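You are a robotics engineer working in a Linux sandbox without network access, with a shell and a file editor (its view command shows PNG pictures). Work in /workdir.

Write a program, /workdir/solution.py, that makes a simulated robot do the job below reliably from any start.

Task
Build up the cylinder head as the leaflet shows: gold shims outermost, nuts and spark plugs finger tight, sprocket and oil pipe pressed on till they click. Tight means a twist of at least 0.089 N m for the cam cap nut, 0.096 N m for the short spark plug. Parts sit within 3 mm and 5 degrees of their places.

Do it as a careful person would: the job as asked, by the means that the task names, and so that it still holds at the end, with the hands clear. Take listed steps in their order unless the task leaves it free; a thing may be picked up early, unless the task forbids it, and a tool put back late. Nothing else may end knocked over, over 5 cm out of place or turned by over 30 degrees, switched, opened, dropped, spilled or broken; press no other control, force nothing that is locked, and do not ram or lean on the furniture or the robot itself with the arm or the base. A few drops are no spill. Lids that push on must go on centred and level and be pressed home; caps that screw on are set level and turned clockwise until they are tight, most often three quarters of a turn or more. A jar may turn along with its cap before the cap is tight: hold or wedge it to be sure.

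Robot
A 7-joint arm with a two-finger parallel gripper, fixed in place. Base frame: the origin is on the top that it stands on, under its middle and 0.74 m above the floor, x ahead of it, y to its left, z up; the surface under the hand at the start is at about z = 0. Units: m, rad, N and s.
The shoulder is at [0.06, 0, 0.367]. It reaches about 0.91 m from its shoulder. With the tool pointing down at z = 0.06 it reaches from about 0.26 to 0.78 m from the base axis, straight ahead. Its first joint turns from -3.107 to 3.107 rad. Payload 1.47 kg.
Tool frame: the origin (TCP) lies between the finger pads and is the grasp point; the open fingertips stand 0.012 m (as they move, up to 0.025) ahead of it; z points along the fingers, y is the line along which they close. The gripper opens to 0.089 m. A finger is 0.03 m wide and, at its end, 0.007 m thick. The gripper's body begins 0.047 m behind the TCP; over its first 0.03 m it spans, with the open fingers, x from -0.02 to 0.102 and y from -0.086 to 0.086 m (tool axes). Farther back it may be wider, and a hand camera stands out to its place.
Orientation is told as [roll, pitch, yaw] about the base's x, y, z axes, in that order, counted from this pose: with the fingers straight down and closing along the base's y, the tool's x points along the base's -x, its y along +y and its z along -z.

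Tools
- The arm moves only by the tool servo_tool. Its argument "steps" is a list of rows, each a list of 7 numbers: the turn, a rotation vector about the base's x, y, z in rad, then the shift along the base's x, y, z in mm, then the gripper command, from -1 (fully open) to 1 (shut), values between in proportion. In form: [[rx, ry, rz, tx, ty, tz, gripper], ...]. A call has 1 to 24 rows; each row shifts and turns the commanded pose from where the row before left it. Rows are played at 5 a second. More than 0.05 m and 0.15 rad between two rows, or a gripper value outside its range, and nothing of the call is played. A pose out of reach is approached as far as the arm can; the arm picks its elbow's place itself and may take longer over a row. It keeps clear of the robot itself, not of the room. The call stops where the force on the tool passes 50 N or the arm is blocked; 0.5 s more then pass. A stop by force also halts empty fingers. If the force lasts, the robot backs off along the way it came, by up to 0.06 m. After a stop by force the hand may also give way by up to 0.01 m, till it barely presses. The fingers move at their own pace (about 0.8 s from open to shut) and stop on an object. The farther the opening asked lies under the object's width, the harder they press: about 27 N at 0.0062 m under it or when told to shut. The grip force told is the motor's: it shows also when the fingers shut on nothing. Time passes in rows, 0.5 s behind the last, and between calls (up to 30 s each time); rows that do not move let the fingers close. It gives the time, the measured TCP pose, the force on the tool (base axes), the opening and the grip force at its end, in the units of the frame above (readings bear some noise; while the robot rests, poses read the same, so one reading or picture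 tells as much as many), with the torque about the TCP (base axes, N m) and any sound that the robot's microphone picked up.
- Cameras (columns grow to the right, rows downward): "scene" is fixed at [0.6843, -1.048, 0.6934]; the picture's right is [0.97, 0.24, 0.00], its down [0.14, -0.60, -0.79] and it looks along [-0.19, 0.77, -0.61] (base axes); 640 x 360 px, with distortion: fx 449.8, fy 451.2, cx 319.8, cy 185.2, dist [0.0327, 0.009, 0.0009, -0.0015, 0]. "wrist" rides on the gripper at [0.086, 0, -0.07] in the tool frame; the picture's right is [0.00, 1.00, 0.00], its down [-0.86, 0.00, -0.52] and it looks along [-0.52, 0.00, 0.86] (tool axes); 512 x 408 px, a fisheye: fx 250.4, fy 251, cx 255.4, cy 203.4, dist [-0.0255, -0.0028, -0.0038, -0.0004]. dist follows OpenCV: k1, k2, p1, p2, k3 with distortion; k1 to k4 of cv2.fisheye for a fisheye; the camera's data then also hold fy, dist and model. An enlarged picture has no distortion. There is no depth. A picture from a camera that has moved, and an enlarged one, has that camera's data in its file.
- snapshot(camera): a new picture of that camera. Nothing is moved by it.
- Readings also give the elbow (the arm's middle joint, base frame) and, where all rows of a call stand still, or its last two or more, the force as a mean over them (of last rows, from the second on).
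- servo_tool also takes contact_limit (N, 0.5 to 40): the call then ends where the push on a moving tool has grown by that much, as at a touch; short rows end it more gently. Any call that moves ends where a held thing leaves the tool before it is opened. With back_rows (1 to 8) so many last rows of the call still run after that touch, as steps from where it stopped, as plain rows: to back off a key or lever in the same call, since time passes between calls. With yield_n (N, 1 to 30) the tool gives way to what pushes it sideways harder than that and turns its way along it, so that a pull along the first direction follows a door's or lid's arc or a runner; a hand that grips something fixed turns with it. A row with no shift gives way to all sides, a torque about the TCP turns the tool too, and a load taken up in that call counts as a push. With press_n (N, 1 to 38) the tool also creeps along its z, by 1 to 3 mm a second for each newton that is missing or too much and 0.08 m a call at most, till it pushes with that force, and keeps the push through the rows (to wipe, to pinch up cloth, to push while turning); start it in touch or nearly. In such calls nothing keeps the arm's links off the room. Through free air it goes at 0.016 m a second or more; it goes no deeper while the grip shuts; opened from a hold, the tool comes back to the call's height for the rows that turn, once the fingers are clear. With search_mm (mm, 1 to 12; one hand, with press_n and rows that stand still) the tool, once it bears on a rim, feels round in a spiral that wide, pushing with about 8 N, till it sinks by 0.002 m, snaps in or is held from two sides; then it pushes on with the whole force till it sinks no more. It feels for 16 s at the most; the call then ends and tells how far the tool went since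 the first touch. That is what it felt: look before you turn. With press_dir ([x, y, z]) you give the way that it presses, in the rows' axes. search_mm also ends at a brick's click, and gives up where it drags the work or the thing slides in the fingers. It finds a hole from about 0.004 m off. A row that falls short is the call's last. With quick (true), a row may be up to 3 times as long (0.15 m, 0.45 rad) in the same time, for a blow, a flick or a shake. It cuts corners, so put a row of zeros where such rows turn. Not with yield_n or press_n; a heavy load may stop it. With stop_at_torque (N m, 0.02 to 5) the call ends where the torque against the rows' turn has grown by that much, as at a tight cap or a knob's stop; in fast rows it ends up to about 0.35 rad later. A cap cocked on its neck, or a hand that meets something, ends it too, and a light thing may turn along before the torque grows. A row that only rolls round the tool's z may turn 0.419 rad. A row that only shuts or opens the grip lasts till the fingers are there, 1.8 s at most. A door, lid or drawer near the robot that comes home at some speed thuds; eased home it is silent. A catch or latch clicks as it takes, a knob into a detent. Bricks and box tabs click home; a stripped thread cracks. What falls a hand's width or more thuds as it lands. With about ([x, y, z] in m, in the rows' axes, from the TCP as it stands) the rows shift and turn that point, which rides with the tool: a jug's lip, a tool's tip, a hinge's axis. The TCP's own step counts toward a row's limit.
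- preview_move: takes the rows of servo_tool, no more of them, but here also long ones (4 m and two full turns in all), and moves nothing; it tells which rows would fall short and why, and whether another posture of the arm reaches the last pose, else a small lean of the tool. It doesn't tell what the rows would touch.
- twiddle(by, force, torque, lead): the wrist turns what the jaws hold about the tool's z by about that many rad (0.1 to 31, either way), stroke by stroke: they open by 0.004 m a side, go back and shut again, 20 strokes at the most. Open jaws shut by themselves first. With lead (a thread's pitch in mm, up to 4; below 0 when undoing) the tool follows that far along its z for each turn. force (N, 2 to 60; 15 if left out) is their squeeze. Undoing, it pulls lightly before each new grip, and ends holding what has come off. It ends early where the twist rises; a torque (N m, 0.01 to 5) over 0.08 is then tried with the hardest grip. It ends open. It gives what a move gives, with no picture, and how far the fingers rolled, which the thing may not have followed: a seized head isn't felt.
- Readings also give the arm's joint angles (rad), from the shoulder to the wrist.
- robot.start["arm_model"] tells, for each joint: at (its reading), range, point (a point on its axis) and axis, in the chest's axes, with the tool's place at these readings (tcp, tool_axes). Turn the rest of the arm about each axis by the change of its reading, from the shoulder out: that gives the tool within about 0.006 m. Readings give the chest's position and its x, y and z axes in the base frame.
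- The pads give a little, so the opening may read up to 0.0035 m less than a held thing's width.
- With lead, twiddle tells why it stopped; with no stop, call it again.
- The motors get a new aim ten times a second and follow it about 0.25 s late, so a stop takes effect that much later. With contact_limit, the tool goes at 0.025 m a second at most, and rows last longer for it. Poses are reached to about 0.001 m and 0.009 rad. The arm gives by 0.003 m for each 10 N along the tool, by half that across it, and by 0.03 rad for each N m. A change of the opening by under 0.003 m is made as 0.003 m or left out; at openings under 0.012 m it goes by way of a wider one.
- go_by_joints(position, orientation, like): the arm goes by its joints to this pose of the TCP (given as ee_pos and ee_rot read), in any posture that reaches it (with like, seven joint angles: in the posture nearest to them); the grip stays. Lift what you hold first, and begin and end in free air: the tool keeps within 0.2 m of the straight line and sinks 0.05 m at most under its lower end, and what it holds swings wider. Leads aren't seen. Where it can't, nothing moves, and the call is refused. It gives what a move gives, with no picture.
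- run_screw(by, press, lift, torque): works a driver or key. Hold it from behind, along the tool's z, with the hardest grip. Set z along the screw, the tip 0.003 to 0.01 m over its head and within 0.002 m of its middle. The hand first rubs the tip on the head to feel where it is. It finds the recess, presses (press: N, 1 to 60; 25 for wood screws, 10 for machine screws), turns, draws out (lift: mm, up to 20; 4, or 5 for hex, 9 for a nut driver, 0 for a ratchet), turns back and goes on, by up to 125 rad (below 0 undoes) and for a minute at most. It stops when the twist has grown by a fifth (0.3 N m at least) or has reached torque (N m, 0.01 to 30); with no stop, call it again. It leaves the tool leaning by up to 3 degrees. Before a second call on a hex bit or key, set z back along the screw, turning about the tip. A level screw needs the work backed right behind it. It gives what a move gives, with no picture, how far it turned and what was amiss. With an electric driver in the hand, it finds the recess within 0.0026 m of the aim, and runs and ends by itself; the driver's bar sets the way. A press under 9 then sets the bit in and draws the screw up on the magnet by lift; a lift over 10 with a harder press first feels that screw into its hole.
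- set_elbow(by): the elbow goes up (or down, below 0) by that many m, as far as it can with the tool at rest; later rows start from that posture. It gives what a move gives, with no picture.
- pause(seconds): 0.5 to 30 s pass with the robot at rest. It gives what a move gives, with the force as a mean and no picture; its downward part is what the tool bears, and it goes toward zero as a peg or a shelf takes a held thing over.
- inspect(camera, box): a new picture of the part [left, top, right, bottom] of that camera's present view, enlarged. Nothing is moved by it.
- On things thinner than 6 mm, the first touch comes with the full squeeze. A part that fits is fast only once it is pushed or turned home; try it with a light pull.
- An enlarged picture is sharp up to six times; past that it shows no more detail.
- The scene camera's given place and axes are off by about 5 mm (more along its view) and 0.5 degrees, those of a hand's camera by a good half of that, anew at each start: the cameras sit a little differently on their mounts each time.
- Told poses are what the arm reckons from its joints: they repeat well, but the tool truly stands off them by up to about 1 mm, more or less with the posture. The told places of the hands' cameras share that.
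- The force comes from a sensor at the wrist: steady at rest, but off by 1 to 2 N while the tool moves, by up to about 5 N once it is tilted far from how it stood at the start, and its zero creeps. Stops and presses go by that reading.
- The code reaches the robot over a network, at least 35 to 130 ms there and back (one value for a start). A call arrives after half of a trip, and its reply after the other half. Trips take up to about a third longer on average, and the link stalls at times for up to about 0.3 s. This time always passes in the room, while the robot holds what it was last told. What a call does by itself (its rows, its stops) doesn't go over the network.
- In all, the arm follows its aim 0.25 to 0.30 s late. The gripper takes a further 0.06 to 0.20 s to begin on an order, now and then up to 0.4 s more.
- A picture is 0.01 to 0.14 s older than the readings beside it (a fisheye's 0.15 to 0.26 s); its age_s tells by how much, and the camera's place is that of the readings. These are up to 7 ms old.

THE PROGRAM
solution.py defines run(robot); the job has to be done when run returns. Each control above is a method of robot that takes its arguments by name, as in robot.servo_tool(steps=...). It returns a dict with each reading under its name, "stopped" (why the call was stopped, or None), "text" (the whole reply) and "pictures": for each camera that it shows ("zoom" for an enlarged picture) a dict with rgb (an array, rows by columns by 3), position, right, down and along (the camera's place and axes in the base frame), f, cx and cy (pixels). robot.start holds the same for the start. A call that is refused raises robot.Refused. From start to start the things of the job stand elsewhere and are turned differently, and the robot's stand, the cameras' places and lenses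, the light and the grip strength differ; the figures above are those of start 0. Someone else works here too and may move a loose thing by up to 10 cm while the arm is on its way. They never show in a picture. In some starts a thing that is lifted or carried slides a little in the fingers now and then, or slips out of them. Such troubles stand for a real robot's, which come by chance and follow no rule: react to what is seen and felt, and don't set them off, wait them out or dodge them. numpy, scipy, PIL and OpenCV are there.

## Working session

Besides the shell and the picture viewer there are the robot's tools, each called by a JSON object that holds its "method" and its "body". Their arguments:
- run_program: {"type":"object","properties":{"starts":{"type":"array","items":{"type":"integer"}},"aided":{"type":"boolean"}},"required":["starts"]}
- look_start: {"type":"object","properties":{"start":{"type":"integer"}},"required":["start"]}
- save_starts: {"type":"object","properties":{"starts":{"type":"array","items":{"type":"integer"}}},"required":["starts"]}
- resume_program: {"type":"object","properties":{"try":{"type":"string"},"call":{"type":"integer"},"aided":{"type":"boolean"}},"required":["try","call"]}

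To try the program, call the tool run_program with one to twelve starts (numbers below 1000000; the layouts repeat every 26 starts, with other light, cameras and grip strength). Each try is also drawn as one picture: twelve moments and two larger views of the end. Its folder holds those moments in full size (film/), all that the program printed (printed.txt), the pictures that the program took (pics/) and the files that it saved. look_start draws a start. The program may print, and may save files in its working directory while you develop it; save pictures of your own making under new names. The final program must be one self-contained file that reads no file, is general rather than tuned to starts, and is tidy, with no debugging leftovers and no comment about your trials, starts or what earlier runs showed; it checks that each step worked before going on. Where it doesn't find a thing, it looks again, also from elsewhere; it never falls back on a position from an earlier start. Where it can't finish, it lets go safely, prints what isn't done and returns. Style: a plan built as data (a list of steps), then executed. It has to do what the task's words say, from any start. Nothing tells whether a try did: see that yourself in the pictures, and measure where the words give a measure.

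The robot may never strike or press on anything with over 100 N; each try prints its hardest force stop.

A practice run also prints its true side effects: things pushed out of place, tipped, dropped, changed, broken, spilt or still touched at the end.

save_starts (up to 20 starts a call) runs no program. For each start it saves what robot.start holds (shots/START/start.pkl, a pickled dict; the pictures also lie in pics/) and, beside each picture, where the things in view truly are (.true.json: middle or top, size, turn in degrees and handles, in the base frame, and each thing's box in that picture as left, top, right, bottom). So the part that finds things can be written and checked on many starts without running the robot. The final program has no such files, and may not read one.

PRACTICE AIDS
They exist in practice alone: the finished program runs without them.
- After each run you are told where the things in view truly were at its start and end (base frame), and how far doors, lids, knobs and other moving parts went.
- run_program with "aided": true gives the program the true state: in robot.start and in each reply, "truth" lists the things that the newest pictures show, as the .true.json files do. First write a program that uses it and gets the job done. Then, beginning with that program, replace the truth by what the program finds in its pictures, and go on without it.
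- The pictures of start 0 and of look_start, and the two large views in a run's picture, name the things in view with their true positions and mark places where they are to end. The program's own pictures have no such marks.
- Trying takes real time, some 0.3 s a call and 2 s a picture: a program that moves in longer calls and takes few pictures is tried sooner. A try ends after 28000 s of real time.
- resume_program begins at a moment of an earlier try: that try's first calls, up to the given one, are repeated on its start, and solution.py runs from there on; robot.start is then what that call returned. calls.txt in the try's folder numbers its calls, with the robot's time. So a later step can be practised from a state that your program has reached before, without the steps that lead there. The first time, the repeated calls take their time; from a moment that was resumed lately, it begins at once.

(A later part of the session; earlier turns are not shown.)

```bash
cd /workdir; sed -n 1,237p src/30_vision.py
```

```text
# ---------------------------------------------------------------- pictures and fitting shapes to their edges

CHANCE = 0.4    # a match no better than this tells nothing


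class View:
    """One picture with its camera. A hand camera's known mounting error is taken out."""

    def __init__(self, picture, mounting=np.eye(4)):
        u, _, vt = np.linalg.svd(np.column_stack([picture[k] for k in ("right", "down", "along")]))
        self.told = pose(np.asarray(picture["position"]) * 1000, u @ vt)
        self.camera = self.told @ mounting
        self.fingers = []
        self.focal = np.array([picture["f"], picture.get("fy", picture["f"])])
        self.middle = np.array([picture["cx"], picture["cy"]])
        self.distortion = picture.get("dist")
        self.rgb = np.ascontiguousarray(picture["rgb"])
        self.size = np.array(self.rgb.shape[1::-1])
        tone = cv2.GaussianBlur(np.log(self.rgb.astype(np.float32) + 20), (0, 0), 0.8)
        self.slopes = [cv2.Sobel(tone, cv2.CV_32F, dx, 1 - dx, scale=1 / 8) for dx in (1, 0)]
        self.free = self.telling = np.ones(self.rgb.shape[:2], np.uint8)
        self.foreign = np.zeros(self.rgb.shape[:2], np.float32)
        self._maps = {}

    @property
    def eye(self):
        return self.camera[:3, 3]

    def project(self, points):
        local = (points - self.eye) @ self.camera[:3, :3]
        xy = local[..., :2] / np.maximum(local[..., 2:], 1.0)
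        if self.distortion is not None:
            r2 = (xy ** 2).sum(-1, keepdims=True).clip(0, 2)
            xy = xy * (1 + self.distortion[0] * r2 + self.distortion[1] * r2 ** 2)
        return xy * self.focal + self.middle

    def shows(self, pixels, border=2):
        return ((pixels >= border) & (pixels <= self.size - 1 - border)).all(-1)

    def scale_at(self, point):
        """Pixels per mm."""
        return self.focal[0] / max((point - self.eye) @ self.camera[:3, 2], 1.0)

    def ray(self, pixel):
        return self.camera[:3, :3] @ np.append((pixel - self.middle) / self.focal, 1)

    def sample(self, image, pixels):
        pixels = pixels.astype(np.float32)
        return cv2.remap(image, pixels[..., 0], pixels[..., 1], cv2.INTER_LINEAR)

    def contrast(self, pixels, normals):
        """The colour step across the given normals, less the step along them."""
        gx, gy = (self.sample(slope, pixels) for slope in self.slopes)
        nx, ny = normals[:, None, :1], normals[:, None, 1:]
        return np.linalg.norm(gx * nx + gy * ny, axis=-1) - 1.5 * np.linalg.norm(gx * ny - gy * nx, axis=-1)

    @cached_property
    def edges(self):
        """For each of 12 directions, how surely an edge runs through each pixel."""
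        gx, gy = self.slopes
        xx, xy, yy = ((a * b).sum(-1) for a, b in ((gx, gx), (gx, gy), (gy, gy)))
        maps = []
        for a in np.arange(12) * PI / 12:
            c, s = np.float32(np.cos(a)), np.float32(np.sin(a))
            across = np.sqrt(np.abs(c * c * xx + 2 * c * s * xy + s * s * yy))
            along = np.sqrt(np.abs(xx + yy - across ** 2))
            maps.append(edge_certainty(across - 1.5 * along - 0.5 * cv2.blur(across, (9, 9))))
        return (255 * np.array(maps)).astype(np.uint8)

    def mask(self, bodies, rim=0):
        """1 where the bodies show, and for `rim` pixels around them."""
        mask = np.zeros(self.rgb.shape[:2], np.uint8)
        for shape, T in bodies:
            for hull in shape.hulls:
                points = apply(T, hull.points)
                ahead = (points - self.eye) @ self.camera[:3, 2] - 20
                if ahead.min() < 0 < ahead.max():
                    i, j = np.nonzero(np.outer(ahead > 0, ahead < 0))
                    points = np.vstack([points[ahead > 0], points[i] + (points[j] - points[i]) * (ahead[i] / (ahead[i] - ahead[j]))[:, None]])
                if ahead.max() > 0:
                    cv2.fillConvexPoly(mask, cv2.convexHull(self.project(points).astype(np.int32)), 1)
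        return widened(mask, rim)

    def explain(self, bodies, head):
        """Sets the known bodies aside, and marks what has not the colour of the board or the mat (above 0)."""
        self._maps = {}
        scale = self.focal[0] / np.linalg.norm(self.eye * EZ / self.camera[2, 2])
        self.free = 1 - self.mask([*bodies, *self.fingers], round(1.5 * scale))
        rgb = cv2.GaussianBlur(self.rgb, (0, 0), max(1.0, 0.4 * scale)).astype(np.float32)
        tone = np.log(rgb + 8)
        hue, readable = tone[..., ::2] - tone[..., 1:2], (self.free > 0) & (rgb.max(-1) < 245)
        plate, board, table = (self.mask([(shape, head)]) for shape in (NAME_PLATE, BOARD, MAT))
        away, seam = np.full(board.shape, np.inf, np.float32), plate.copy()
        for area in (plate, board & (1 - plate), table & (1 - board)):
            seam |= widened(area, round(2 * scale)) & widened(1 - area, round(3 * scale))
            if (readable & (area > 0)).sum() > 200 * scale ** 2:
                off = np.linalg.norm(hue - np.median(hue[readable & (area > 0)], axis=0), axis=-1)
                away = np.where(widened(area, round(2 * scale)), np.minimum(away, off), away)
        self.foreign = np.clip((away - 0.11) / 0.1, np.float32(0.5) * widened(plate, round(2 * scale)) - 0.5, 0.5) * (readable & np.isfinite(away))
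        near_thing = widened(cv2.blur(self.foreign, (5, 5)), round(2 * scale)) > 0.2
        self.telling = self.free * ((widened(table, round(2 * scale)) > seam) | near_thing)

    def evidence_maps(self, step, border):
        """Evidence for (above 0) and against an edge of each direction, and a thing: shrunk by `step`, with a border."""
        if (step, border) not in self._maps:
            maps = [(widened(sure * self.telling, (step + 1) // 2) / np.float32(255) - CHANCE) * self.telling for sure in self.edges]
            maps = [cv2.GaussianBlur(np.float32(m[::step, ::step]), (3, 3), 0.6) for m in [*maps, self.foreign]]
            self._maps[step, border] = np.pad(maps, ((0, 0), (border, border + 1), (border, border + 1)))
        return self._maps[step, border]


def widened(image, pixels):
    return cv2.dilate(image, np.ones((2 * pixels + 1,) * 2))


def edge_certainty(contrast):
    return np.clip((contrast - 0.006) / 0.03, 0, 1)


def outline(shape, T, view, screens=()):
    """The shape's edge points that the view shows: their indices, pixels and normals in the picture."""
    index = shape.edges_seen_from(apply(inv(T), view.eye))
    points = apply(T, shape.points[index])
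    pixels = view.project(points)
    keep = view.shows(pixels)
    for screen, S in [*screens, *view.fingers]:
        keep[keep] = ~screen.hides(apply(inv(S), points[keep]), apply(inv(S), view.eye))
    index, points, pixels = index[keep], points[keep], pixels[keep]
    along = unit(view.project(points + 0.1 * shape.tangents[index] @ T[:3, :3].T) - pixels)
    return index, pixels, along[:, ::-1] * (1, -1)


def edge_profiles(view, pixels, normals, reach):
    offsets = np.arange(-int(2 * reach) - 6, int(2 * reach) + 7) / 2
    contrast = view.contrast(pixels[:, None] + offsets[None, :, None] * normals[:, None], normals)
    crisp = contrast[:, 6:-6] - 0.5 * np.minimum(contrast[:, :-12], contrast[:, 12:]).clip(0)
    return offsets[6:-6], contrast[:, 5:-5], crisp


def nearest_edges(view, pixels, normals, reach):
    """For each point, how far along its normal the likeliest edge lies, and how sure that edge is."""
    offsets, contrast, crisp = edge_profiles(view, pixels, normals, reach)
    before, here, after = contrast[:, :-2], contrast[:, 1:-1], contrast[:, 2:]
    sure = edge_certainty(crisp) * ((here >= before) & (here > after))
    liking = sure * np.abs(here) ** 0.3 * np.exp(-(offsets / reach) ** 2)
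    at = np.arange(len(pixels)), liking.argmax(1)
    bend = np.minimum(before[at] - 2 * here[at] + after[at], -1e-6)
    return offsets[at[1]] + 0.25 * np.clip((before[at] - after[at]) / bend, -1, 1), sure[at]


@dataclass
class Fit:
    pose: np.ndarray
    match: float = 0.0      # the share of the expected edges that are there
    evidence: float = 0.0   # from edges and colour, in mm of edge
    length: float = 0.0     # of the edges that should show, mm


def judge(shape, T, views, screens=(), tolerance=0.45):
    found = length = evidence = 0.0
    for view in views:
        index, pixels, normals = outline(shape, T, view, screens)
        if len(index):
            scale = view.scale_at(apply(T, shape.centre))
            slack = max(1.2, tolerance * scale)
            offset, sure = nearest_edges(view, pixels, normals, 1.5 * slack)
            sure = sure * np.exp(-(offset / slack) ** 4)
            found += sure @ shape.lengths[index]
            length += shape.lengths[index].sum()
            evidence += (sure - CHANCE) * view.sample(view.telling, pixels[None])[0] @ shape.lengths[index]
            if view.foreign.any():
                around = view.mask([(shape, T)], round(4 * scale)) > view.mask([(shape, T)], round(2 * scale))
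                spill = view.foreign[around].clip(0).sum() / (around.sum() + 1)
                evidence += (view.sample(view.foreign, view.project(apply(T, shape.core))[None]).mean() - 4 * spill) * shape.girth
    return Fit(T, found / max(length, 1e-6), evidence / (len(views) + 0.5), length)


def refine(shape, T, views, reaches=(3, 2, 1.2, 0.8), slack=(9, 9, 9, 0.3, 0.3, 0.3), axes=np.eye(3),
           screens=(), prior=None):
    """Pulls pose T onto the pictures' edges. `reaches` are the search widths in mm, round by round;
    `slack` is how far the pose may be off `prior` along and about `axes`."""
    prior = T if prior is None else prior
    stiffness = np.kron(np.eye(2), axes.T) / np.array(slack)[:, None]
    for reach in reaches:
        pairs = []
        for view in views:
            index, pixels, normals = outline(shape, T, view, screens)
            if len(index) > 5:
                scale = view.scale_at(apply(T, shape.centre))
                width = max(2.0, reach * scale)
                offset, sure = nearest_edges(view, pixels, normals, width)
                pairs.append((view, shape.points[index], pixels + offset[:, None] * normals, normals, sure, width))
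        for _ in range(4):
            centre = apply(T, shape.centre)
            rows, errors = [stiffness], [stiffness @ np.r_[apply(prior, shape.centre) - centre, rotvec_between(T, prior)]]
            for view, local, target, normals, sure, width in pairs:
                points = apply(T, local)
                pixels = view.project(points)
                error = ((target - pixels) * normals).sum(1)
                slope = np.column_stack([((view.project(points + e) - pixels) * normals).sum(1) for e in 0.01 * np.eye(3)]) * 100
                weight = np.sqrt(sure / (1 + (3 * error / width) ** 2)) / width
                rows.append(np.column_stack([slope, np.cross(points - centre, slope)]) * weight[:, None])
                errors.append(error * weight)
            step = np.linalg.lstsq(np.vstack(rows), np.concatenate(errors), rcond=None)[0]
            T = pose(step[:3]) @ turned_about(T, centre, step[3:])
    return judge(shape, T, views, screens, min(0.45, 0.6 * reaches[-1]))


def match_map(shape, T, views, moves, grain):
    """For each of the moves, the evidence (mm of edge) that the shape lies there."""
    centre = apply(T, shape.centre)
    score, seen = np.zeros(moves.shape[:2]), 0.5
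    for view in views:
        index = shape.edges_seen_from(apply(inv(T), view.eye))
        length, index = shape.lengths[index].sum(), index[::1 + len(index) // (20 + 2 * int(shape.radius))]
        points, step = apply(T, shape.points[index]), max(1, round(grain * view.scale_at(centre)))
        pixels, offsets = view.project(points), (view.project(centre + moves) - view.project(centre)) / step
        along = view.project(points + 0.1 * shape.tangents[index] @ T[:3, :3].T) - pixels
        bins = np.round(np.arctan2(along[:, 1], along[:, 0]) / PI * 12 + 6).astype(int) % 12
        n = 8 * int(np.abs(offsets).max() / 8 + 1)
        maps = view.evidence_maps(step, 2 * n)
        for pixels, layers, weight in ((pixels, bins, length), (view.project(apply(T, shape.core)), -1, shape.girth)):
            rows = np.column_stack([np.round(pixels / step) + n, np.zeros(len(pixels)) + layers]).astype(int)
            total = np.zeros((2 * n + 1, 2 * n + 1), np.float32)
            for x, y, k in rows[((rows[:, :2] >= 0) & (rows[:, :2] < np.array(maps.shape[:0:-1]) - 2 * n)).all(1)].tolist():
                total += maps[k, y:y + 2 * n + 1, x:x + 2 * n + 1]
            score += view.sample(total, offsets + n) * weight / len(rows)
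        seen += view.shows(view.project(centre + moves))
    return score / seen


def slide(shape, T, views, reach, grain=1.0):
    """The best place for the shape when it slides level by up to `reach` mm: its evidence and the pose."""
    moves = grid((-reach, reach + 0.1), (-reach, reach + 0.1), 0, grain)
    score = match_map(shape, T, views, moves, grain)
    return score.max(), pose(moves.reshape(-1, 3)[score.argmax()]) @ T
```

```bash
cd /workdir; cat src/47_parts.py; cat dev/trace.py dev/quick.py dev/lg.sh; cat dev/mksub.py
```

```text
def ground(points):
    """The height of the table or the board under points of the head frame."""
    return BOARD_TOP * ((np.abs(points[..., 0]) < BOARD_X[1]) & (points[..., 1] > BOARD_Y[0]) & (points[..., 1] < BOARD_Y[1]))


def resting(shape, attitude):
    """The pose in that attitude with the weight over the origin and the lowest point on z = 0."""
    return shift(*-apply(attitude, shape.balance)[:2], -apply(attitude, shape.corners)[:, 2].min()) @ attitude


def showing(views, point, border=0):
    return [view for view in views if view.shows(view.project(point), border)]


def tinted(kind, views, points, anywhere=False):
    """How much of the kind's colour shows around the points, from 0 to 1, in the view that shows most."""
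    shares = [np.zeros(points.shape[:2])]
    for view in views if kind.tint else ():
        colour = np.clip((np.log(view.rgb + np.float32(12)) @ np.float32(kind.tint) - 0.85) / 0.3, 0, 1)
        blur = 4 * view.scale_at(points.mean((0, 1)))
        shares.append(view.sample(cv2.GaussianBlur(colour * (view.free | anywhere), (0, 0), blur), view.project(points)))
    return np.max(shares, axis=0)


def sweep(kind, views, head, x, y):
    """Places in the ranges (head frame) where a part of that kind may lie, the likeliest first."""
    grain, tile, found = 2.0, 100, []
    poses = [resting(kind.shape, rot_z(a) @ attitude) for attitude, angles in kind.rests for a in angles]
    for u, v in itertools.product(np.arange(*x, tile), np.arange(*y, tile)):
        places = grid((u - 4, u + tile + 4), (v - 4, v + tile + 4), 0, grain)
        places[..., 2] = ground(places)
        middle = np.array([u + tile / 2, v + tile / 2, 8])
        near = showing(views, apply(head, middle), -60)
        moves = (places - middle) @ head[:3, :3].T
        score = np.max([match_map(kind.shape, head @ pose(middle) @ T, near, moves, grain) for T in poses], axis=0)
        score += 100 * tinted(kind, near, apply(head, places + (0, 0, 6)))
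        peaks = (score >= cv2.dilate(score, np.ones((9, 9)))) & (score > 15)
        found += zip(score[peaks], apply(head, places[peaks]))
    places = np.array([place for _, place in sorted(found, key=lambda f: -f[0])])
    return [p for k, p in enumerate(places) if (np.linalg.norm(places[:k, :2] - p[:2], axis=1) > 0.5 * kind.shape.radius + 4).all()]


def is_stable(kind, T, head, bodies):
    """Whether a part at that pose lies flat, or else has the board's edge or another thing to lean on."""
    points = apply(T, kind.shape.skin)
    return ((kind.ups @ T[2, :3]).max() > 0.9994 or np.ptp(ground(apply(inv(head), points))) > 0
            or any(shape.distance(apply(inv(S), points)).min() < 3 for shape, S in bodies))


def identify(kind, place, views, head, screens, reach=8, tries=4):
    """The likeliest ways in which a part of that kind lies near the place."""
    shape, local = kind.shape, apply(inv(head), place)
    views = showing(views, place, -10)
    guesses = []
    for height in np.unique(ground(local + box((-1, 1), (-1, 1), (0,)) * shape.radius)):
        for k, (attitude, angles) in enumerate(kind.rests + kind.props):
            slid = [slide(shape, shift(*place[:2], height) @ resting(shape, rot_z(a) @ attitude), views, reach, 1.5) for a in angles]
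            scores = np.array([score for score, _ in slid])
            peaks = np.flatnonzero(scores >= np.maximum(np.roll(scores, 1), np.roll(scores, -1)))
            guesses += [(*slid[peak], k >= len(kind.rests)) for peak in peaks]
    guesses.sort(key=lambda g: -g[0] * (0.9 if g[2] else 1))
    return [refine(shape, T, views, slack=(9, 9, 3, 0.1, 0.1, 0.3) if is_propped else (9, 9, 0.15, 0.003, 0.003, 0.3), screens=screens)
            for _, T, is_propped in guesses[:tries]]


def overlap(shape, T, bodies):
    """The share of the shape that lies inside the bodies."""
    points = apply(T, shape.core)
    return np.any([other.distance(apply(inv(S), points)) < 0 for other, S in bodies], axis=0).mean()


def find_parts(wanted, views, head, bodies, x, y, convinces):
    """Looks for so many parts of each kind in the ranges (head frame) and gives the likeliest: (kind, fit)."""
    for view in views:
        view.explain(bodies, head)
    fits = [(kind, max(identify(kind, place, views, head, bodies), key=lambda fit: fit.evidence))
            for kind, count in wanted.items() for place in sweep(kind, views, head, x, y)[:count + 4]]
    found = []
    for kind, fit in sorted(fits, key=lambda f: -f[1].evidence / np.sqrt(f[0].shape.girth)):
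        others = bodies + [(BOARD, head)] + [(k.shape, f.pose) for k, f in found]
        missing = wanted[kind] > sum(k is kind for k, _ in found)
        if missing and convinces(kind, fit) and overlap(kind.shape, fit.pose, others) < 0.25:
            found.append((kind, fit))
    return found


def edge_support(shape, T, views, screens, reaches=(1.2, 0.8)):
    """How well the edges alone bear out the pose, when each picture may shift it a little."""
    fits = [refine(shape, T, [view], reaches, (1, 1, 1, 0.02, 0.02, 0.02), screens=screens) for view in views]
    found, length = sum(fit.match * fit.length for fit in fits), sum(fit.length for fit in fits)
    return Fit(T, found / max(length, 1e-6), (found - CHANCE * length) / 1.5, length)


def right_way_round(kind, T, views, screens):
    """By how much the pictures speak for the pose rather than for its twin."""
    this, other = (edge_support(kind.shape, guess, views, screens, (1.2, 0.8, 0.4)) for guess in (T, T @ kind.twin))
    return this.evidence - other.evidence


def tint_of(kind, T, views):
    return tinted(kind, views, apply(T, kind.shape.centre)[None, None], anywhere=True).item()

# ---- development tracing (not part of the final program)
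import os as _os, functools as _ft, traceback as _tb
_S=dict(f=None,fits=[],views=[],n=0,t=0.0,truth=[],depth=0,calls=0)
QUICK=globals().get('QUICK',False)
def _H(): return inv(_S['f'].bench.head) if _S['f'] else np.eye(4)
def _p(v): return '('+','.join('%.1f'%x for x in v)+')'
def _at(part): return _p(apply(_H(),part.centre))+'z%.2f'%part.pose[2,2]
def _lean(T): return '%d/%d'%(np.degrees(np.arctan2(T[2,0],-T[2,2])),np.degrees(np.arcsin(T[2,1].clip(-1,1))))
def L(*a): log('%6.1f'%_S['t'],*a)
def _true(part,T=None):
    c=apply(part.pose if T is None else T,part.kind.shape.centre); key=part.kind.name.split()[-1]
    ts=[t for t in _S['truth'] or [] if t['name'].split()[-1]==key]
    if not ts: return ''
    t=min(ts,key=lambda t:np.linalg.norm(np.array(t['centre'])*1000-c))
    return ' TRUE-est%s t%s'%(_p(_H()[:3,:3]@(np.array(t['centre'])*1000-c)),t['tilt'])
_read0=Hand.read
def _read(s,r):
    _read0(s,r); _S['t']=r.get('t',0)
    with open('joints.txt','a') as f: f.write('%.1f %s %s %s\n'%(_S['t'],_p(s.tool[:3,3]),' '.join('%.2f'%q for q in s.joints),r.get('elbow')))
    said=_said(s.text) if _S['f'] else []
    if said: L('   said',said,'at',_p(apply(_H(),s.tool[:3,3])),'F',_p(_H()[:3,:3]@s.force),'w%.1f'%s.opening)
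Hand.read=_read
_refine0=refine
def refine(*a,**k):
    f=_refine0(*a,**k); _S['fits'].append((a[0],f)); return f
_es0=edge_support
def edge_support(*a,**k):
    f=_es0(*a,**k); _S.setdefault('es',[]).append(f); return f
_pic0=Hand.picture
def _pic(s,p,r):
    v=_pic0(s,p,r); _S['views'].append(v); _S['n']+=1; v.n=_S['n']; b=_S['f'].bench
    with open('state.pkl','ab') as f: _pickle.dump(dict(n=v.n,told=v.told,focal=v.focal,middle=v.middle,mounting=s.mounting,opening=s.opening,head=b.head,leaflet=b.leaflet,joints=s.joints,tool=s.tool,truth=_S['truth'],
        parts=[(q.kind.name,q.pose,q.fitted,q.looks) for q in b.parts],held=b.parts.index(b.held) if b.held else None,in_hand=b.in_hand),f)
    return v
Hand.picture=_pic
def _draw(label,extra=()):
    b=_S['f'].bench; _os.makedirs('ov',exist_ok=True)
    for v in _S['views']:
        im=(255*(v.rgb[:,:,::-1]/255.)**.8).astype(np.uint8)
        items=list(extra)+([(b.held.kind.shape,v.tool@b.in_hand)] if b.held else [])
        for k,(shape,T) in enumerate(items):
            for q in outline(shape,T,v,[it for it in items if it[0] is not shape])[1]: cv2.circle(im,tuple(np.round(q*8).astype(int)),7,(255,0,255) if shape is HEAD else (0,0,255),-1,cv2.LINE_AA,3)
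        cv2.putText(im,'%d %s'%(v.n,label),(4,16),0,.55,(0,255,255),1,cv2.LINE_AA)
        cv2.imwrite('ov/%03d_%s.jpg'%(v.n,label.split()[0]),im,[1,80])
    _S['views']=[]
def _wrap(cls,name):
    def deco(after):
        orig=getattr(cls,name)
        def w(s,*a,**k):
            i=len(_S['fits']); b=_S['f'].bench; pre=dict(in_hand=b.in_hand,pose=a[0].pose if a and isinstance(a[0],Part) else None,t=_time.time()); r=None
            try: r=orig(s,*a,**k); return r
            finally:
                try: after(s,r,[f for f in _S['fits'][i:]],pre,*a,**k)
                except Exception: log(_tb.format_exc())
        setattr(cls,name,w); return after
    return deco
def _m(fits,head=False): return '/'.join('%.2f'%f.match for sh,f in fits if (sh is HEAD)==head)
def _dh(b,pre):
    c=b.held.kind.shape.centre
    return 'dhand%s %s'%(_p(apply(b.in_hand,c)-apply(pre['in_hand'],c)),_p(np.degrees(rotvec_between(pre['in_hand'],b.in_hand))))
@_wrap(Scout,'find_head')
def _(s,r,fits,pre): L('head',_p(s.bench.head[:3,3]),'%.1f'%np.degrees(heading_of(s.bench.head[:,0])),_m(fits,True)); _S['views']=[]
@_wrap(Scout,'take_stock')
def _(s,r,fits,pre,*a):
    L('stock',' '.join(p.kind.name[:4]+'(%d,%d,%d z%.1f)'%(*apply(_H(),p.centre),p.pose[2,2]) for p in s.bench.parts if not p.fitted and not p.looks),'shims',[p.kind.name[0] for p in s.bench.parts if p.kind in SHIMS],'%.0fs'%(_time.time()-pre['t']))
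    _draw('stock',[(p.kind.shape,p.pose) for p in s.bench.parts])
@_wrap(Scout,'examine')
def _(s,r,fits,pre,part):
    L('examine',part.kind.name,r,_at(part),'moved',_p(part.centre-apply(pre['pose'],part.kind.shape.centre)),'ev',' '.join('%.0f'%f.evidence for sh,f in fits[:6]),'es',' '.join('%.0f/%.2f'%(f.evidence,f.match) for f in _S.pop('es',[])[:6]),_true(part)); _draw('examine',[(part.kind.shape,part.pose)])
@_wrap(Scout,'track')
def _(s,r,fits,pre,part):
    L('  track',r,_m(fits),'len%.0f'%fits[0][1].length,'moved',_p(_H()[:3,:3]@(apply(fits[0][1].pose,part.kind.shape.centre)-apply(pre['pose'],part.kind.shape.centre))),_true(part)); _draw('track',[(part.kind.shape,fits[0][1].pose)])
@_wrap(Scout,'sight_grip')
def _(s,r,fits,pre):
    b=s.bench; L('  grip w%.1f'%s.hand.opening,_m(fits),_dh(b,pre),_true(b.held,s.hand.tool@b.in_hand)); _draw('grip')
@_wrap(Scout,'sight_seat')
def _(s,r,fits,pre,step):
    b=s.bench; h=fits[-1][1].pose; T=s.hand.tool@b.in_hand if r is None else r[1]; own=[f for f in fits if f[0] is not HEAD]
    slid=max(own[1:],key=lambda f:f[1].evidence)[1]; c=step.kind.shape.centre
    L('  seat %.2f/%.2f'%(own[0][1].match,slid.match),'slid',_p(s.hand.tool[:3,:3].T@(apply(slid.pose,c)-apply(own[0][1].pose,c))),_dh(b,pre),'head',_m(fits,True),_p(apply(_H(),h[:3,3])),'off',_p(apply(inv(h),apply(T,c))-apply(step.seat,c)),_true(b.held,T)); _draw('seat',[(HEAD,h)])
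@_wrap(Scout,'gauge')
def _(s,r,fits,pre,step):
    own=[f for sh,f in fits if sh is step.kind.shape]
    L('  gauge views',len(_S['views']),'best %.2f'%max(f.match for f in own),'head',_m(fits,True),*(('gap %.1f aside %.1f'%step.gap_of(s.bench.head,step.part.pose),_true(step.part)) if step.part else ('LOST',))); _draw('gauge',[(HEAD,s.bench.head)]+([(step.kind.shape,step.part.pose)] if step.part else []))
@_wrap(Planner,'move_for')
def _(s,m,fits,pre,part,step):
    L('PLAN',step,_at(part),'NONE' if m is None else '%s c%.1f w%d %s o%d > %s o%d at %s'%('seat' if m.to_seat else 'DOWN',m.cost,m.hold.width,_lean(m.pick.tool),m.pick.opening,_lean(m.put.tool),m.put.opening,_p(apply(_H(),m.put.tool[:3,3]))),'%.0fs'%(_time.time()-pre['t']))
@_wrap(Fitter,'push_in')
def _(s,r,fits,pre,step,head): L('  push',r,'gap %.1f aside %.1f'%step.gap_of(head,s.hand.tool@s.bench.in_hand),'F',_p(_H()[:3,:3]@s.hand.force))
@_wrap(Fitter,'click')
def _(s,r,fits,pre,step,n): L('  click',r,'gap %.1f'%step.gap_of(s.bench.head,s.hand.tool@s.bench.in_hand)[0])
@_wrap(Fitter,'set_down')
def _(s,r,fits,pre,st,goal): L('  set down',_m(fits)); _draw('down')
def _q(q): return ' '.join('%.2f'%x for x in q)
_st0=Bench.unwind
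def _st(s):
    q=s.hand.joints; t=_S['t']; L('  unwind',_q(q)); _st0(s); L('  unwound',_q(s.hand.joints),'%.1fs'%(_S['t']-t))
Bench.unwind=_st
_pl0=Bench.play
def _pl(s,legs):
    q=q0=s.hand.joints
    for k,leg in enumerate(legs or ()):
        if k: q=s.arm.raised(q)
        for T in leg: q=s.arm.servoed(q,T)
    try: _pl0(s,legs)
    finally:
        room=s.arm_room(s.hand.joints,s.obstacles())
        if np.abs(q-s.hand.joints).max()>0.3 or len(legs or ())>1 or room<20: L('  route',[len(l) for l in legs or ()],_q(q0),'pred',_q(q),'is',_q(s.hand.joints),'room %.0f'%room)
Bench.play=_pl
_fm0=Scout.forget_missing
def _fm(s,views):
    i=len(_S['fits']); n=len(s.bench.parts); _fm0(s,views)
    L('  verify',' '.join('%.2f'%(f.evidence/sh.girth) for sh,f in _S['fits'][i:] if f.length),'dropped',n-len(s.bench.parts))
Scout.forget_missing=_fm
if QUICK:
    def _screw(s,step):
        s.hand.twiddle(2.2,TIGHT,LEAD); return True
    Fitter.screw=_screw
    _done0=Fitter.is_done; _g0=Scout.gauge
    Fitter.is_done=lambda s,step: bool(step.fast and step.part) if step.thread else _done0(s,step)
    def _g(s,step):
        fast=step.fast; step.fast=step.fast and not step.thread; _g0(s,step); step.fast=fast
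    Scout.gauge=_g
_print0=print
def print(*a): L('PRINT',*a); _print0(str(a[0])[:60]) if str(a[0]).startswith(('Not done','Stopped','The cyl')) else 0
_init0=Fitter.__init__
class _Robot:
    def __init__(s,r): s._r=r
    def __getattr__(s,k):
        x=getattr(s._r,k)
        if k not in('inspect',): return x
        def f(**kw):
            r=x(**kw); _S['truth']=r.get('truth'); return r
        return f
def _init(s,robot): _init0(s,_Robot(robot)); _S['f']=s
Fitter.__init__=_init
_run0=run
def run(robot):
    log(_os.getcwd())
    try: _run0(robot)
    except Exception: log(_tb.format_exc()); _print0('DEV CRASH')
    finally: L('END real %.0fs'%(_time.time()-_T0))
QUICK=True
#!/bin/sh
grep -v "seat 0\|grip w\|track True\|gauge v\|push True\|TOUCH\|set down" /workdir/runs/$1/log.txt | cut -c1-${2:-170}
# mksub.py 18:cap0,nut0,nut1 4:... -> dev/subset.py ; indices into the plan
import sys,pickle
T={}
for a in sys.argv[1:]:
    s,ix=a.split(':'); st=pickle.load(open(f'/workdir/shots/{s}/start.pkl','rb'))
    T[tuple(round(x,2) for x in st['ee_pos'])]=[k for r in ix.split(',') for k in (range(int(r.split('-')[0]),int(r.split('-')[-1])+1))]
open('/workdir/dev/subset.py','w').write('''
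_SUB=%r
_bp0=build_plan; _run1=run
def run(robot):
    global build_plan
    k=min(_SUB,key=lambda p:np.linalg.norm(np.array(p)-robot.start['ee_pos'])); ix=_SUB[k] if np.linalg.norm(np.array(k)-robot.start['ee_pos'])<0.012 else range(20)
    build_plan=lambda:[_bp0()[i] for i in ix]
    _run1(robot)
'''%T); print(T)
```

```bash
cd /workdir; for s in 32 25 14 27; do echo "== $s"; awk '/PLAN oil pipe/{f=1} /PLAN plug/{f=0} f' runs/023_start$s/log.txt | cut -c1-200 | head -32; done
```

```text
== 32
1042.4 PLAN oil pipe at (0, 35) (250.0,99.0,47.1)z1.00 seat c0.1 w12 0/0 o22 > 0/0 o22 at (0.0,35.0,141.0) 1s
1047.8   track True 0.75 len236 moved (-0.6,-1.3,0.0) 
1052.3   grip w12.8 0.46 dhand(-0.3,-0.4,-0.0) (0.8,0.1,-0.3) 
1058.0   seat 0.38/0.53 slid (-2.6,0.0,0.4) dhand(-2.6,0.0,0.4) (0.1,-2.8,-0.0) head 0.72 (0.3,-0.2,0.1) off (-2.7,-1.2,20.6) 
1059.5   seat 0.52/0.56 slid (0.4,0.0,-0.6) dhand(0.0,-0.0,-0.0) (0.0,-0.0,-0.0) head 0.71 (1.2,0.3,0.1) off (-0.6,-0.2,10.9) 
1062.4    said ['stopped in row 4: TOUCH'] at (2.6,35.6,148.5) F (-0.3,0.3,0.4) w12.8
1063.9    said ['stopped in row 5: TOUCH'] at (3.1,35.6,148.1) F (-0.5,0.2,0.3) w12.8
1072.1    said ['the tool went since the first touch: [-0.0018, -0.0014, -0.0134]', 'stopped in row 2: it sank and bears again, or is held from two sides; the commanded pose is now the measured one'] 
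1072.1   push True gap -4.4 aside 1.8 F (-1.0,0.5,1.2)
1073.9    said ['stopped in row 5: TOUCH'] at (2.5,36.1,133.9) F (-0.7,-0.2,0.4) w11.9
1083.8   push True gap -17.4 aside 0.8 F (-0.5,-0.0,0.0)
1083.8   click False gap -17.4
1098.7   verify 0.51 dropped 0
1098.7 stock plug(-27,-144,10 z-0.0) plug(287,-106,25 z0.0) shims ['g', 'b', 'g', 'b'] 3s
1098.7   gauge views 0 best 0.41 head 0.93/0.79/0.91 LOST
1098.7 PRINT oil pipe at (0, 35): it is not on its seat
1108.2 examine oil pipe False (250.0,99.0,47.1)z1.00 moved (0.0,0.0,0.0) ev -55 -80 -79 -92 -91 -92 es -99/0.16 -97/0.11 -82/0.19 -102/0.07 -106/0.06 -106/0.07 
1127.4   straighten -0.28 -0.56 -0.71 2.70 0.01 1.31 -2.40 > -0.94 -0.43 -0.06 2.69 0.28 1.35 -2.68 2.5s
1131.3   verify 0.59 0.31 dropped 0
1131.3 stock plug(-27,-144,10 z-0.0) plug(287,-106,25 z0.0) shims ['g', 'b', 'g', 'b'] 15s
1153.6 examine oil pipe False (250.0,99.0,47.1)z1.00 moved (0.0,0.0,0.0) ev -57 -82 -81 -90 -94 -89 es -103/0.16 -95/0.12 -84/0.19 -106/0.06 -102/0.07 -101/0.08 
1157.7   straighten 0.45 0.74 0.90 1.72 -0.64 0.97 -0.47 > 1.16 0.52 0.03 1.75 0.03 0.84 -0.88 4.1s
1181.8   straighten 1.29 -0.28 -0.92 2.34 -0.52 1.11 2.15 > 0.33 -0.17 -0.01 2.37 -0.29 1.02 1.96 2.8s
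1183.7   verify 0.64 0.32 dropped 0
1183.7 stock plug(-27,-144,10 z-0.0) plug(287,-106,25 z0.0) shims ['g', 'b', 'g', 'b'] 13s
1203.6 examine oil pipe False (250.0,99.0,47.1)z1.00 moved (0.0,0.0,0.0) ev -58 -79 -78 -91 -90 -92 es -108/0.15 -99/0.10 -87/0.18 -103/0.08 -103/0.10 -111/0.06 
1207.6   straighten 0.52 0.68 0.80 1.73 -0.55 0.94 -0.52 > 1.15 0.52 0.03 1.75 0.02 0.84 -0.87 4.0s
1227.0   verify 0.59 0.36 dropped 0
1227.0 stock plug(-27,-144,10 z-0.0) plug(287,-106,25 z0.0) shims ['g', 'b', 'g', 'b'] 13s
1246.8 examine oil pipe False (250.0,99.0,47.1)z1.00 moved (0.0,0.0,0.0) ev -58 -84 -78 -91 -93 -90 es -108/0.15 -102/0.10 -76/0.21 -104/0.07 -112/0.07 -104/0.09 
1246.8 PRINT Stopped: no oil pipe was found.
1249.0 PRINT Not done: oil pipe at (0, 35); plug at (-50, -64); plug at (50, -64)
== 25
1001.8 PLAN oil pipe at (0, 35) (250.0,99.0,47.1)z1.00 seat c0.1 w12 0/0 o22 > 0/0 o22 at (-0.0,35.0,141.0) 1s
1007.3   track False 0.26 len242 moved (-0.8,0.0,0.0) 
1013.3 examine oil pipe False (250.0,99.0,47.1)z1.00 moved (0.0,0.0,0.0) ev 14 -89 -113 -118 -69 -110 es 60/0.54 -81/0.18 -108/0.15 -94/0.16 -86/0.12 -84/0.13 
1020.6   verify 0.27 dropped 0
1020.6 stock plug(151,-143,15 z0.3) plug(165,0,24 z0.0) shims ['g', 'b', 'g', 'b'] 2s
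1020.6 PRINT oil pipe at (0, 35): it is not as it was
1029.8 examine oil pipe True (249.8,97.8,47.5)z1.00 moved (1.2,-0.2,0.4) ev 9 -86 -123 -92 -112 -74 es 119/0.68 -82/0.19 -108/0.15 -94/0.14 -91/0.11 -94/0.10 
1029.8 PLAN oil pipe at (0, 35) (249.8,97.8,47.5)z1.00 seat c0.1 w12 0/0 o22 > 0/0 o22 at (-0.0,35.0,141.0) 1s
1032.9   track True 0.75 len240 moved (-1.3,-1.3,0.0) 
1037.3   grip w12.7 0.49 dhand(-0.1,0.2,0.0) (0.4,-0.1,-0.2) 
1041.8   seat 0.48/0.57 slid (-0.5,0.0,0.2) dhand(0.0,0.0,0.0) (0.0,-0.0,-0.0) head 0.66 (-0.6,-0.0,-0.3) off (0.8,-0.0,21.6) 
1043.6   seat 0.44/0.54 slid (-0.3,-0.1,-0.1) dhand(0.0,0.0,0.0) (0.0,-0.0,-0.0) head 0.75 (-0.2,0.2,0.0) off (-0.2,0.4,10.3) 
1046.3    said ['stopped in row 4: TOUCH'] at (0.5,35.3,148.6) F (-0.7,0.4,0.4) w12.7
1047.7    said ['stopped in row 4: TOUCH'] at (0.2,34.8,148.4) F (-0.6,0.3,-0.3) w12.7
1055.5    said ['the tool went since the first touch: [-0.0024, -0.0037, -0.0136]', 'stopped in row 2: it sank and bears again, or is held from two sides; the commanded pose is now the measured one'] 
1055.5   push True gap -4.1 aside 3.5 F (-1.2,1.1,1.5)
1057.3    said ['stopped in row 5: TOUCH'] at (-2.7,34.5,133.8) F (-1.1,0.1,0.2) w12.3
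1066.9   push False gap -17.5 aside 5.2 F (-0.8,0.4,-0.7)
1066.9   click False gap -17.5
1082.3   verify 0.37 0.03 dropped 0
1082.3 stock plug(151,-143,15 z0.3) plug(165,0,24 z0.0) oil (-4,99,21 z0.0) shims ['g', 'b', 'g', 'b'] 2s
1082.3   gauge views 0 best 0.40 head 0.90/0.80/0.94 LOST
1082.3 PRINT oil pipe at (0, 35): it is not on its seat
1091.4 examine oil pipe True (-2.8,98.3,21.4)z-0.00 moved (0.9,1.3,0.0) ev 114 114 -103 -82 -54 -119 es 121/0.63 120/0.63 -79/0.24 -93/0.22 -42/0.31 -109/0.17 
1091.4 PLAN oil pipe at (0, 35) (-2.8,98.3,21.4)z-0.00 DOWN c5.4 w51 0/0 o64 > 0/0 o66 at (-418.6,-19.9,24.3) 151s
1126.2   track True 0.68 len374 moved (0.4,-0.6,-0.0) 
1131.0   grip w56.8 0.63 dhand(0.2,0.3,0.1) (0.2,0.1,-0.3) 
1143.5    said ['stopped in row 6: TOUCH'] at (-417.9,-19.3,23.3) F (-0.9,0.3,0.6) w56.8
1144.5    said ['stopped in row 1: TOUCH'] at (-417.8,-19.3,23.3) F (-0.6,-0.1,0.1) w56.8
1146.6   set down 0.66/0.70/0.69/0.25/0.70/0.70/0.38/0.59
1152.0 examine oil pipe True (-418.9,-22.5,6.6)z-0.00 moved (0.3,0.1,0.2) ev 127 127 -106 -103 -132 115 es 114/0.62 113/0.62 -84/0.24 -105/0.21 -117/0.19 
1152.0 PLAN oil pipe at (0, 35) (-418.9,-22.5,6.6)z-0.00 DOWN c4.8 w51 0/0 o61 > 0/0 o61 at (-420.2,-25.7,25.4) 83s
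== 14
 707.9 PLAN oil pipe at (0, 35) (250.0,99.0,47.1)z1.00 seat c0.2 w12 0/0 o22 > 0/0 o22 at (-6.0,35.0,136.5) 1s
 711.5   straighten 0.07 0.79 0.74 1.77 -0.39 0.56 -0.68 > 0.69 0.58 0.04 1.76 0.44 0.61 -1.20 3.6s
 714.8   track True 0.73 len242 moved (-0.8,-2.0,0.0) 
 719.5   grip w12.7 0.77 dhand(0.6,0.4,-0.0) (0.3,0.2,-0.3) 
 724.4   seat 0.71/0.71 slid (1.1,0.0,-1.4) dhand(0.0,-0.0,-0.0) (0.0,0.0,-0.0) head 0.67 (0.4,-0.3,-0.2) off (-1.1,0.3,21.1) 
 726.0   seat 0.69/0.66 slid (0.2,0.0,0.0) dhand(0.0,-0.0,0.0) (0.0,0.0,-0.0) head 0.73 (-0.4,-0.4,-0.1) off (1.1,0.6,11.1) 
 727.5   seat 0.70/0.69 slid (0.0,0.0,0.1) dhand(0.0,-0.0,0.0) (0.0,0.0,-0.0) head 0.70 (0.0,-0.2,-0.1) off (-0.5,-0.3,10.0) 
 732.7   push True gap 0.6 aside 0.0 F (0.2,-0.5,1.8)
 734.5    said ['stopped in row 5: TOUCH'] at (-7.0,35.2,133.4) F (-0.4,0.2,1.3) w12.7
 736.6    said ['heard: snap'] at (-7.1,35.0,131.4) F (-5.2,5.2,15.3) w12.7
 738.7   click True gap -1.4
 741.5   gauge views 1 best 0.72 head 0.91 gap 0.7 aside 0.1 
 752.9 examine plug True (127.6,-61.9,24.1)z-0.02 moved (0.1,-0.4,-0.1) ev 118 100 98 73 123 38 es 147/0.73 130/0.70 106/0.64 44/0.50 140/0.72 -18/0.36 
== 27
 778.1 PLAN oil pipe at (0, 35) (250.0,99.0,47.1)z1.00 seat c0.2 w12 0/0 o22 > 0/0 o22 at (-6.0,35.0,136.5) 1s
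 780.5    said ['hardest press of base, trunk or arm so far: 52 N'] at (119.8,-0.3,164.8) F (-0.4,0.3,0.1) w64.8
 781.9    said ['hardest press of base, trunk or arm so far: 52 N'] at (119.8,-0.4,164.7) F (-0.5,0.3,0.0) w22.4
 783.9    said ['hardest press of base, trunk or arm so far: 52 N'] at (244.0,98.9,124.8) F (-0.3,-0.0,-0.4) w22.4
 783.9   track True 0.75 len236 moved (0.6,-1.4,0.0) 
 784.8    said ['hardest press of base, trunk or arm so far: 52 N'] at (244.2,97.0,124.6) F (-0.1,0.1,-0.3) w22.4
 787.0    said ['hardest press of base, trunk or arm so far: 52 N'] at (244.7,97.2,83.8) F (-0.3,0.4,0.1) w22.4
 788.2    said ['hardest press of base, trunk or arm so far: 52 N'] at (244.7,97.4,83.7) F (-0.2,-0.0,0.3) w12.8
 788.2   grip w12.8 0.63 dhand(0.1,0.6,-0.0) (-0.1,0.1,-0.0) 
 789.5    said ['hardest press of base, trunk or arm so far: 52 N'] at (244.3,96.8,133.8) F (-0.4,0.3,-0.3) w12.8
 792.8    said ['hardest press of base, trunk or arm so far: 52 N'] at (-6.7,34.4,153.1) F (-0.3,0.3,-0.3) w12.8
 792.8   seat 0.62/0.64 slid (0.1,0.0,-0.5) dhand(-0.0,0.0,-0.0) (-0.0,0.0,-0.0) head 0.68 (-0.1,-0.0,0.2) off (-0.6,-0.1,20.5) 
 794.2    said ['hardest press of base, trunk or arm so far: 52 N'] at (-6.2,34.0,143.2) F (-0.3,0.4,-0.2) w12.8
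 794.2   seat 0.60/0.67 slid (-2.9,-0.1,-1.1) dhand(0.0,0.0,0.0) (-0.0,0.0,0.0) head 0.70 (-0.4,-0.1,0.1) off (0.3,-0.5,10.9) 
 795.6    said ['hardest press of base, trunk or arm so far: 52 N'] at (-6.2,33.9,142.9) F (-0.0,0.3,-0.3) w12.8
 798.2    said ['hardest press of base, trunk or arm so far: 52 N', 'stopped in row 9: TOUCH'] at (-6.1,34.0,132.9) F (0.1,0.6,1.1) w12.8
 798.2   push True gap 0.2 aside 0.4 F (0.1,0.6,1.1)
 800.0    said ['hardest press of base, trunk or arm so far: 52 N', 'stopped in row 5: TOUCH'] at (-6.2,33.6,132.9) F (0.6,1.4,2.1) w12.8
 802.0    said ['heard: snap', 'hardest press of base, trunk or arm so far: 52 N'] at (-5.9,33.6,130.4) F (7.0,6.7,18.2) w12.8
 803.1    said ['hardest press of base, trunk or arm so far: 52 N'] at (-5.4,34.7,130.2) F (0.1,-1.2,5.1) w12.8
 804.1    said ['hardest press of base, trunk or arm so far: 52 N'] at (-5.4,34.7,130.2) F (-1.6,-2.0,1.2) w12.8
 805.1    said ['hardest press of base, trunk or arm so far: 52 N'] at (-5.4,34.7,130.2) F (-2.7,-0.3,1.8) w12.8
 805.1   click True gap -2.4
 806.1    said ['hardest press of base, trunk or arm so far: 52 N'] at (-4.9,35.0,128.5) F (-0.5,0.5,-0.5) w22.4
 807.1    said ['hardest press of base, trunk or arm so far: 52 N'] at (-5.3,34.8,169.2) F (-0.1,0.4,0.0) w22.4
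 807.1   gauge views 1 best 0.72 head 0.84 gap 0.8 aside 0.0 
 810.2    said ['hardest press of base, trunk or arm so far: 52 N'] at (184.9,-128.3,172.8) F (-1.0,0.2,-0.7) w22.4
 813.5    said ['hardest press of base, trunk or arm so far: 52 N'] at (165.3,-94.8,168.4) F (-0.4,0.2,-0.5) w22.4
 813.5 examine plug True (188.1,-126.1,23.7)z0.00 moved (0.3,-1.1,-1.7) ev 77 71 111 109 49 -13 es 118/0.66 115/0.65 125/0.68 126/0.68 10/0.42 -23/0.35 
```

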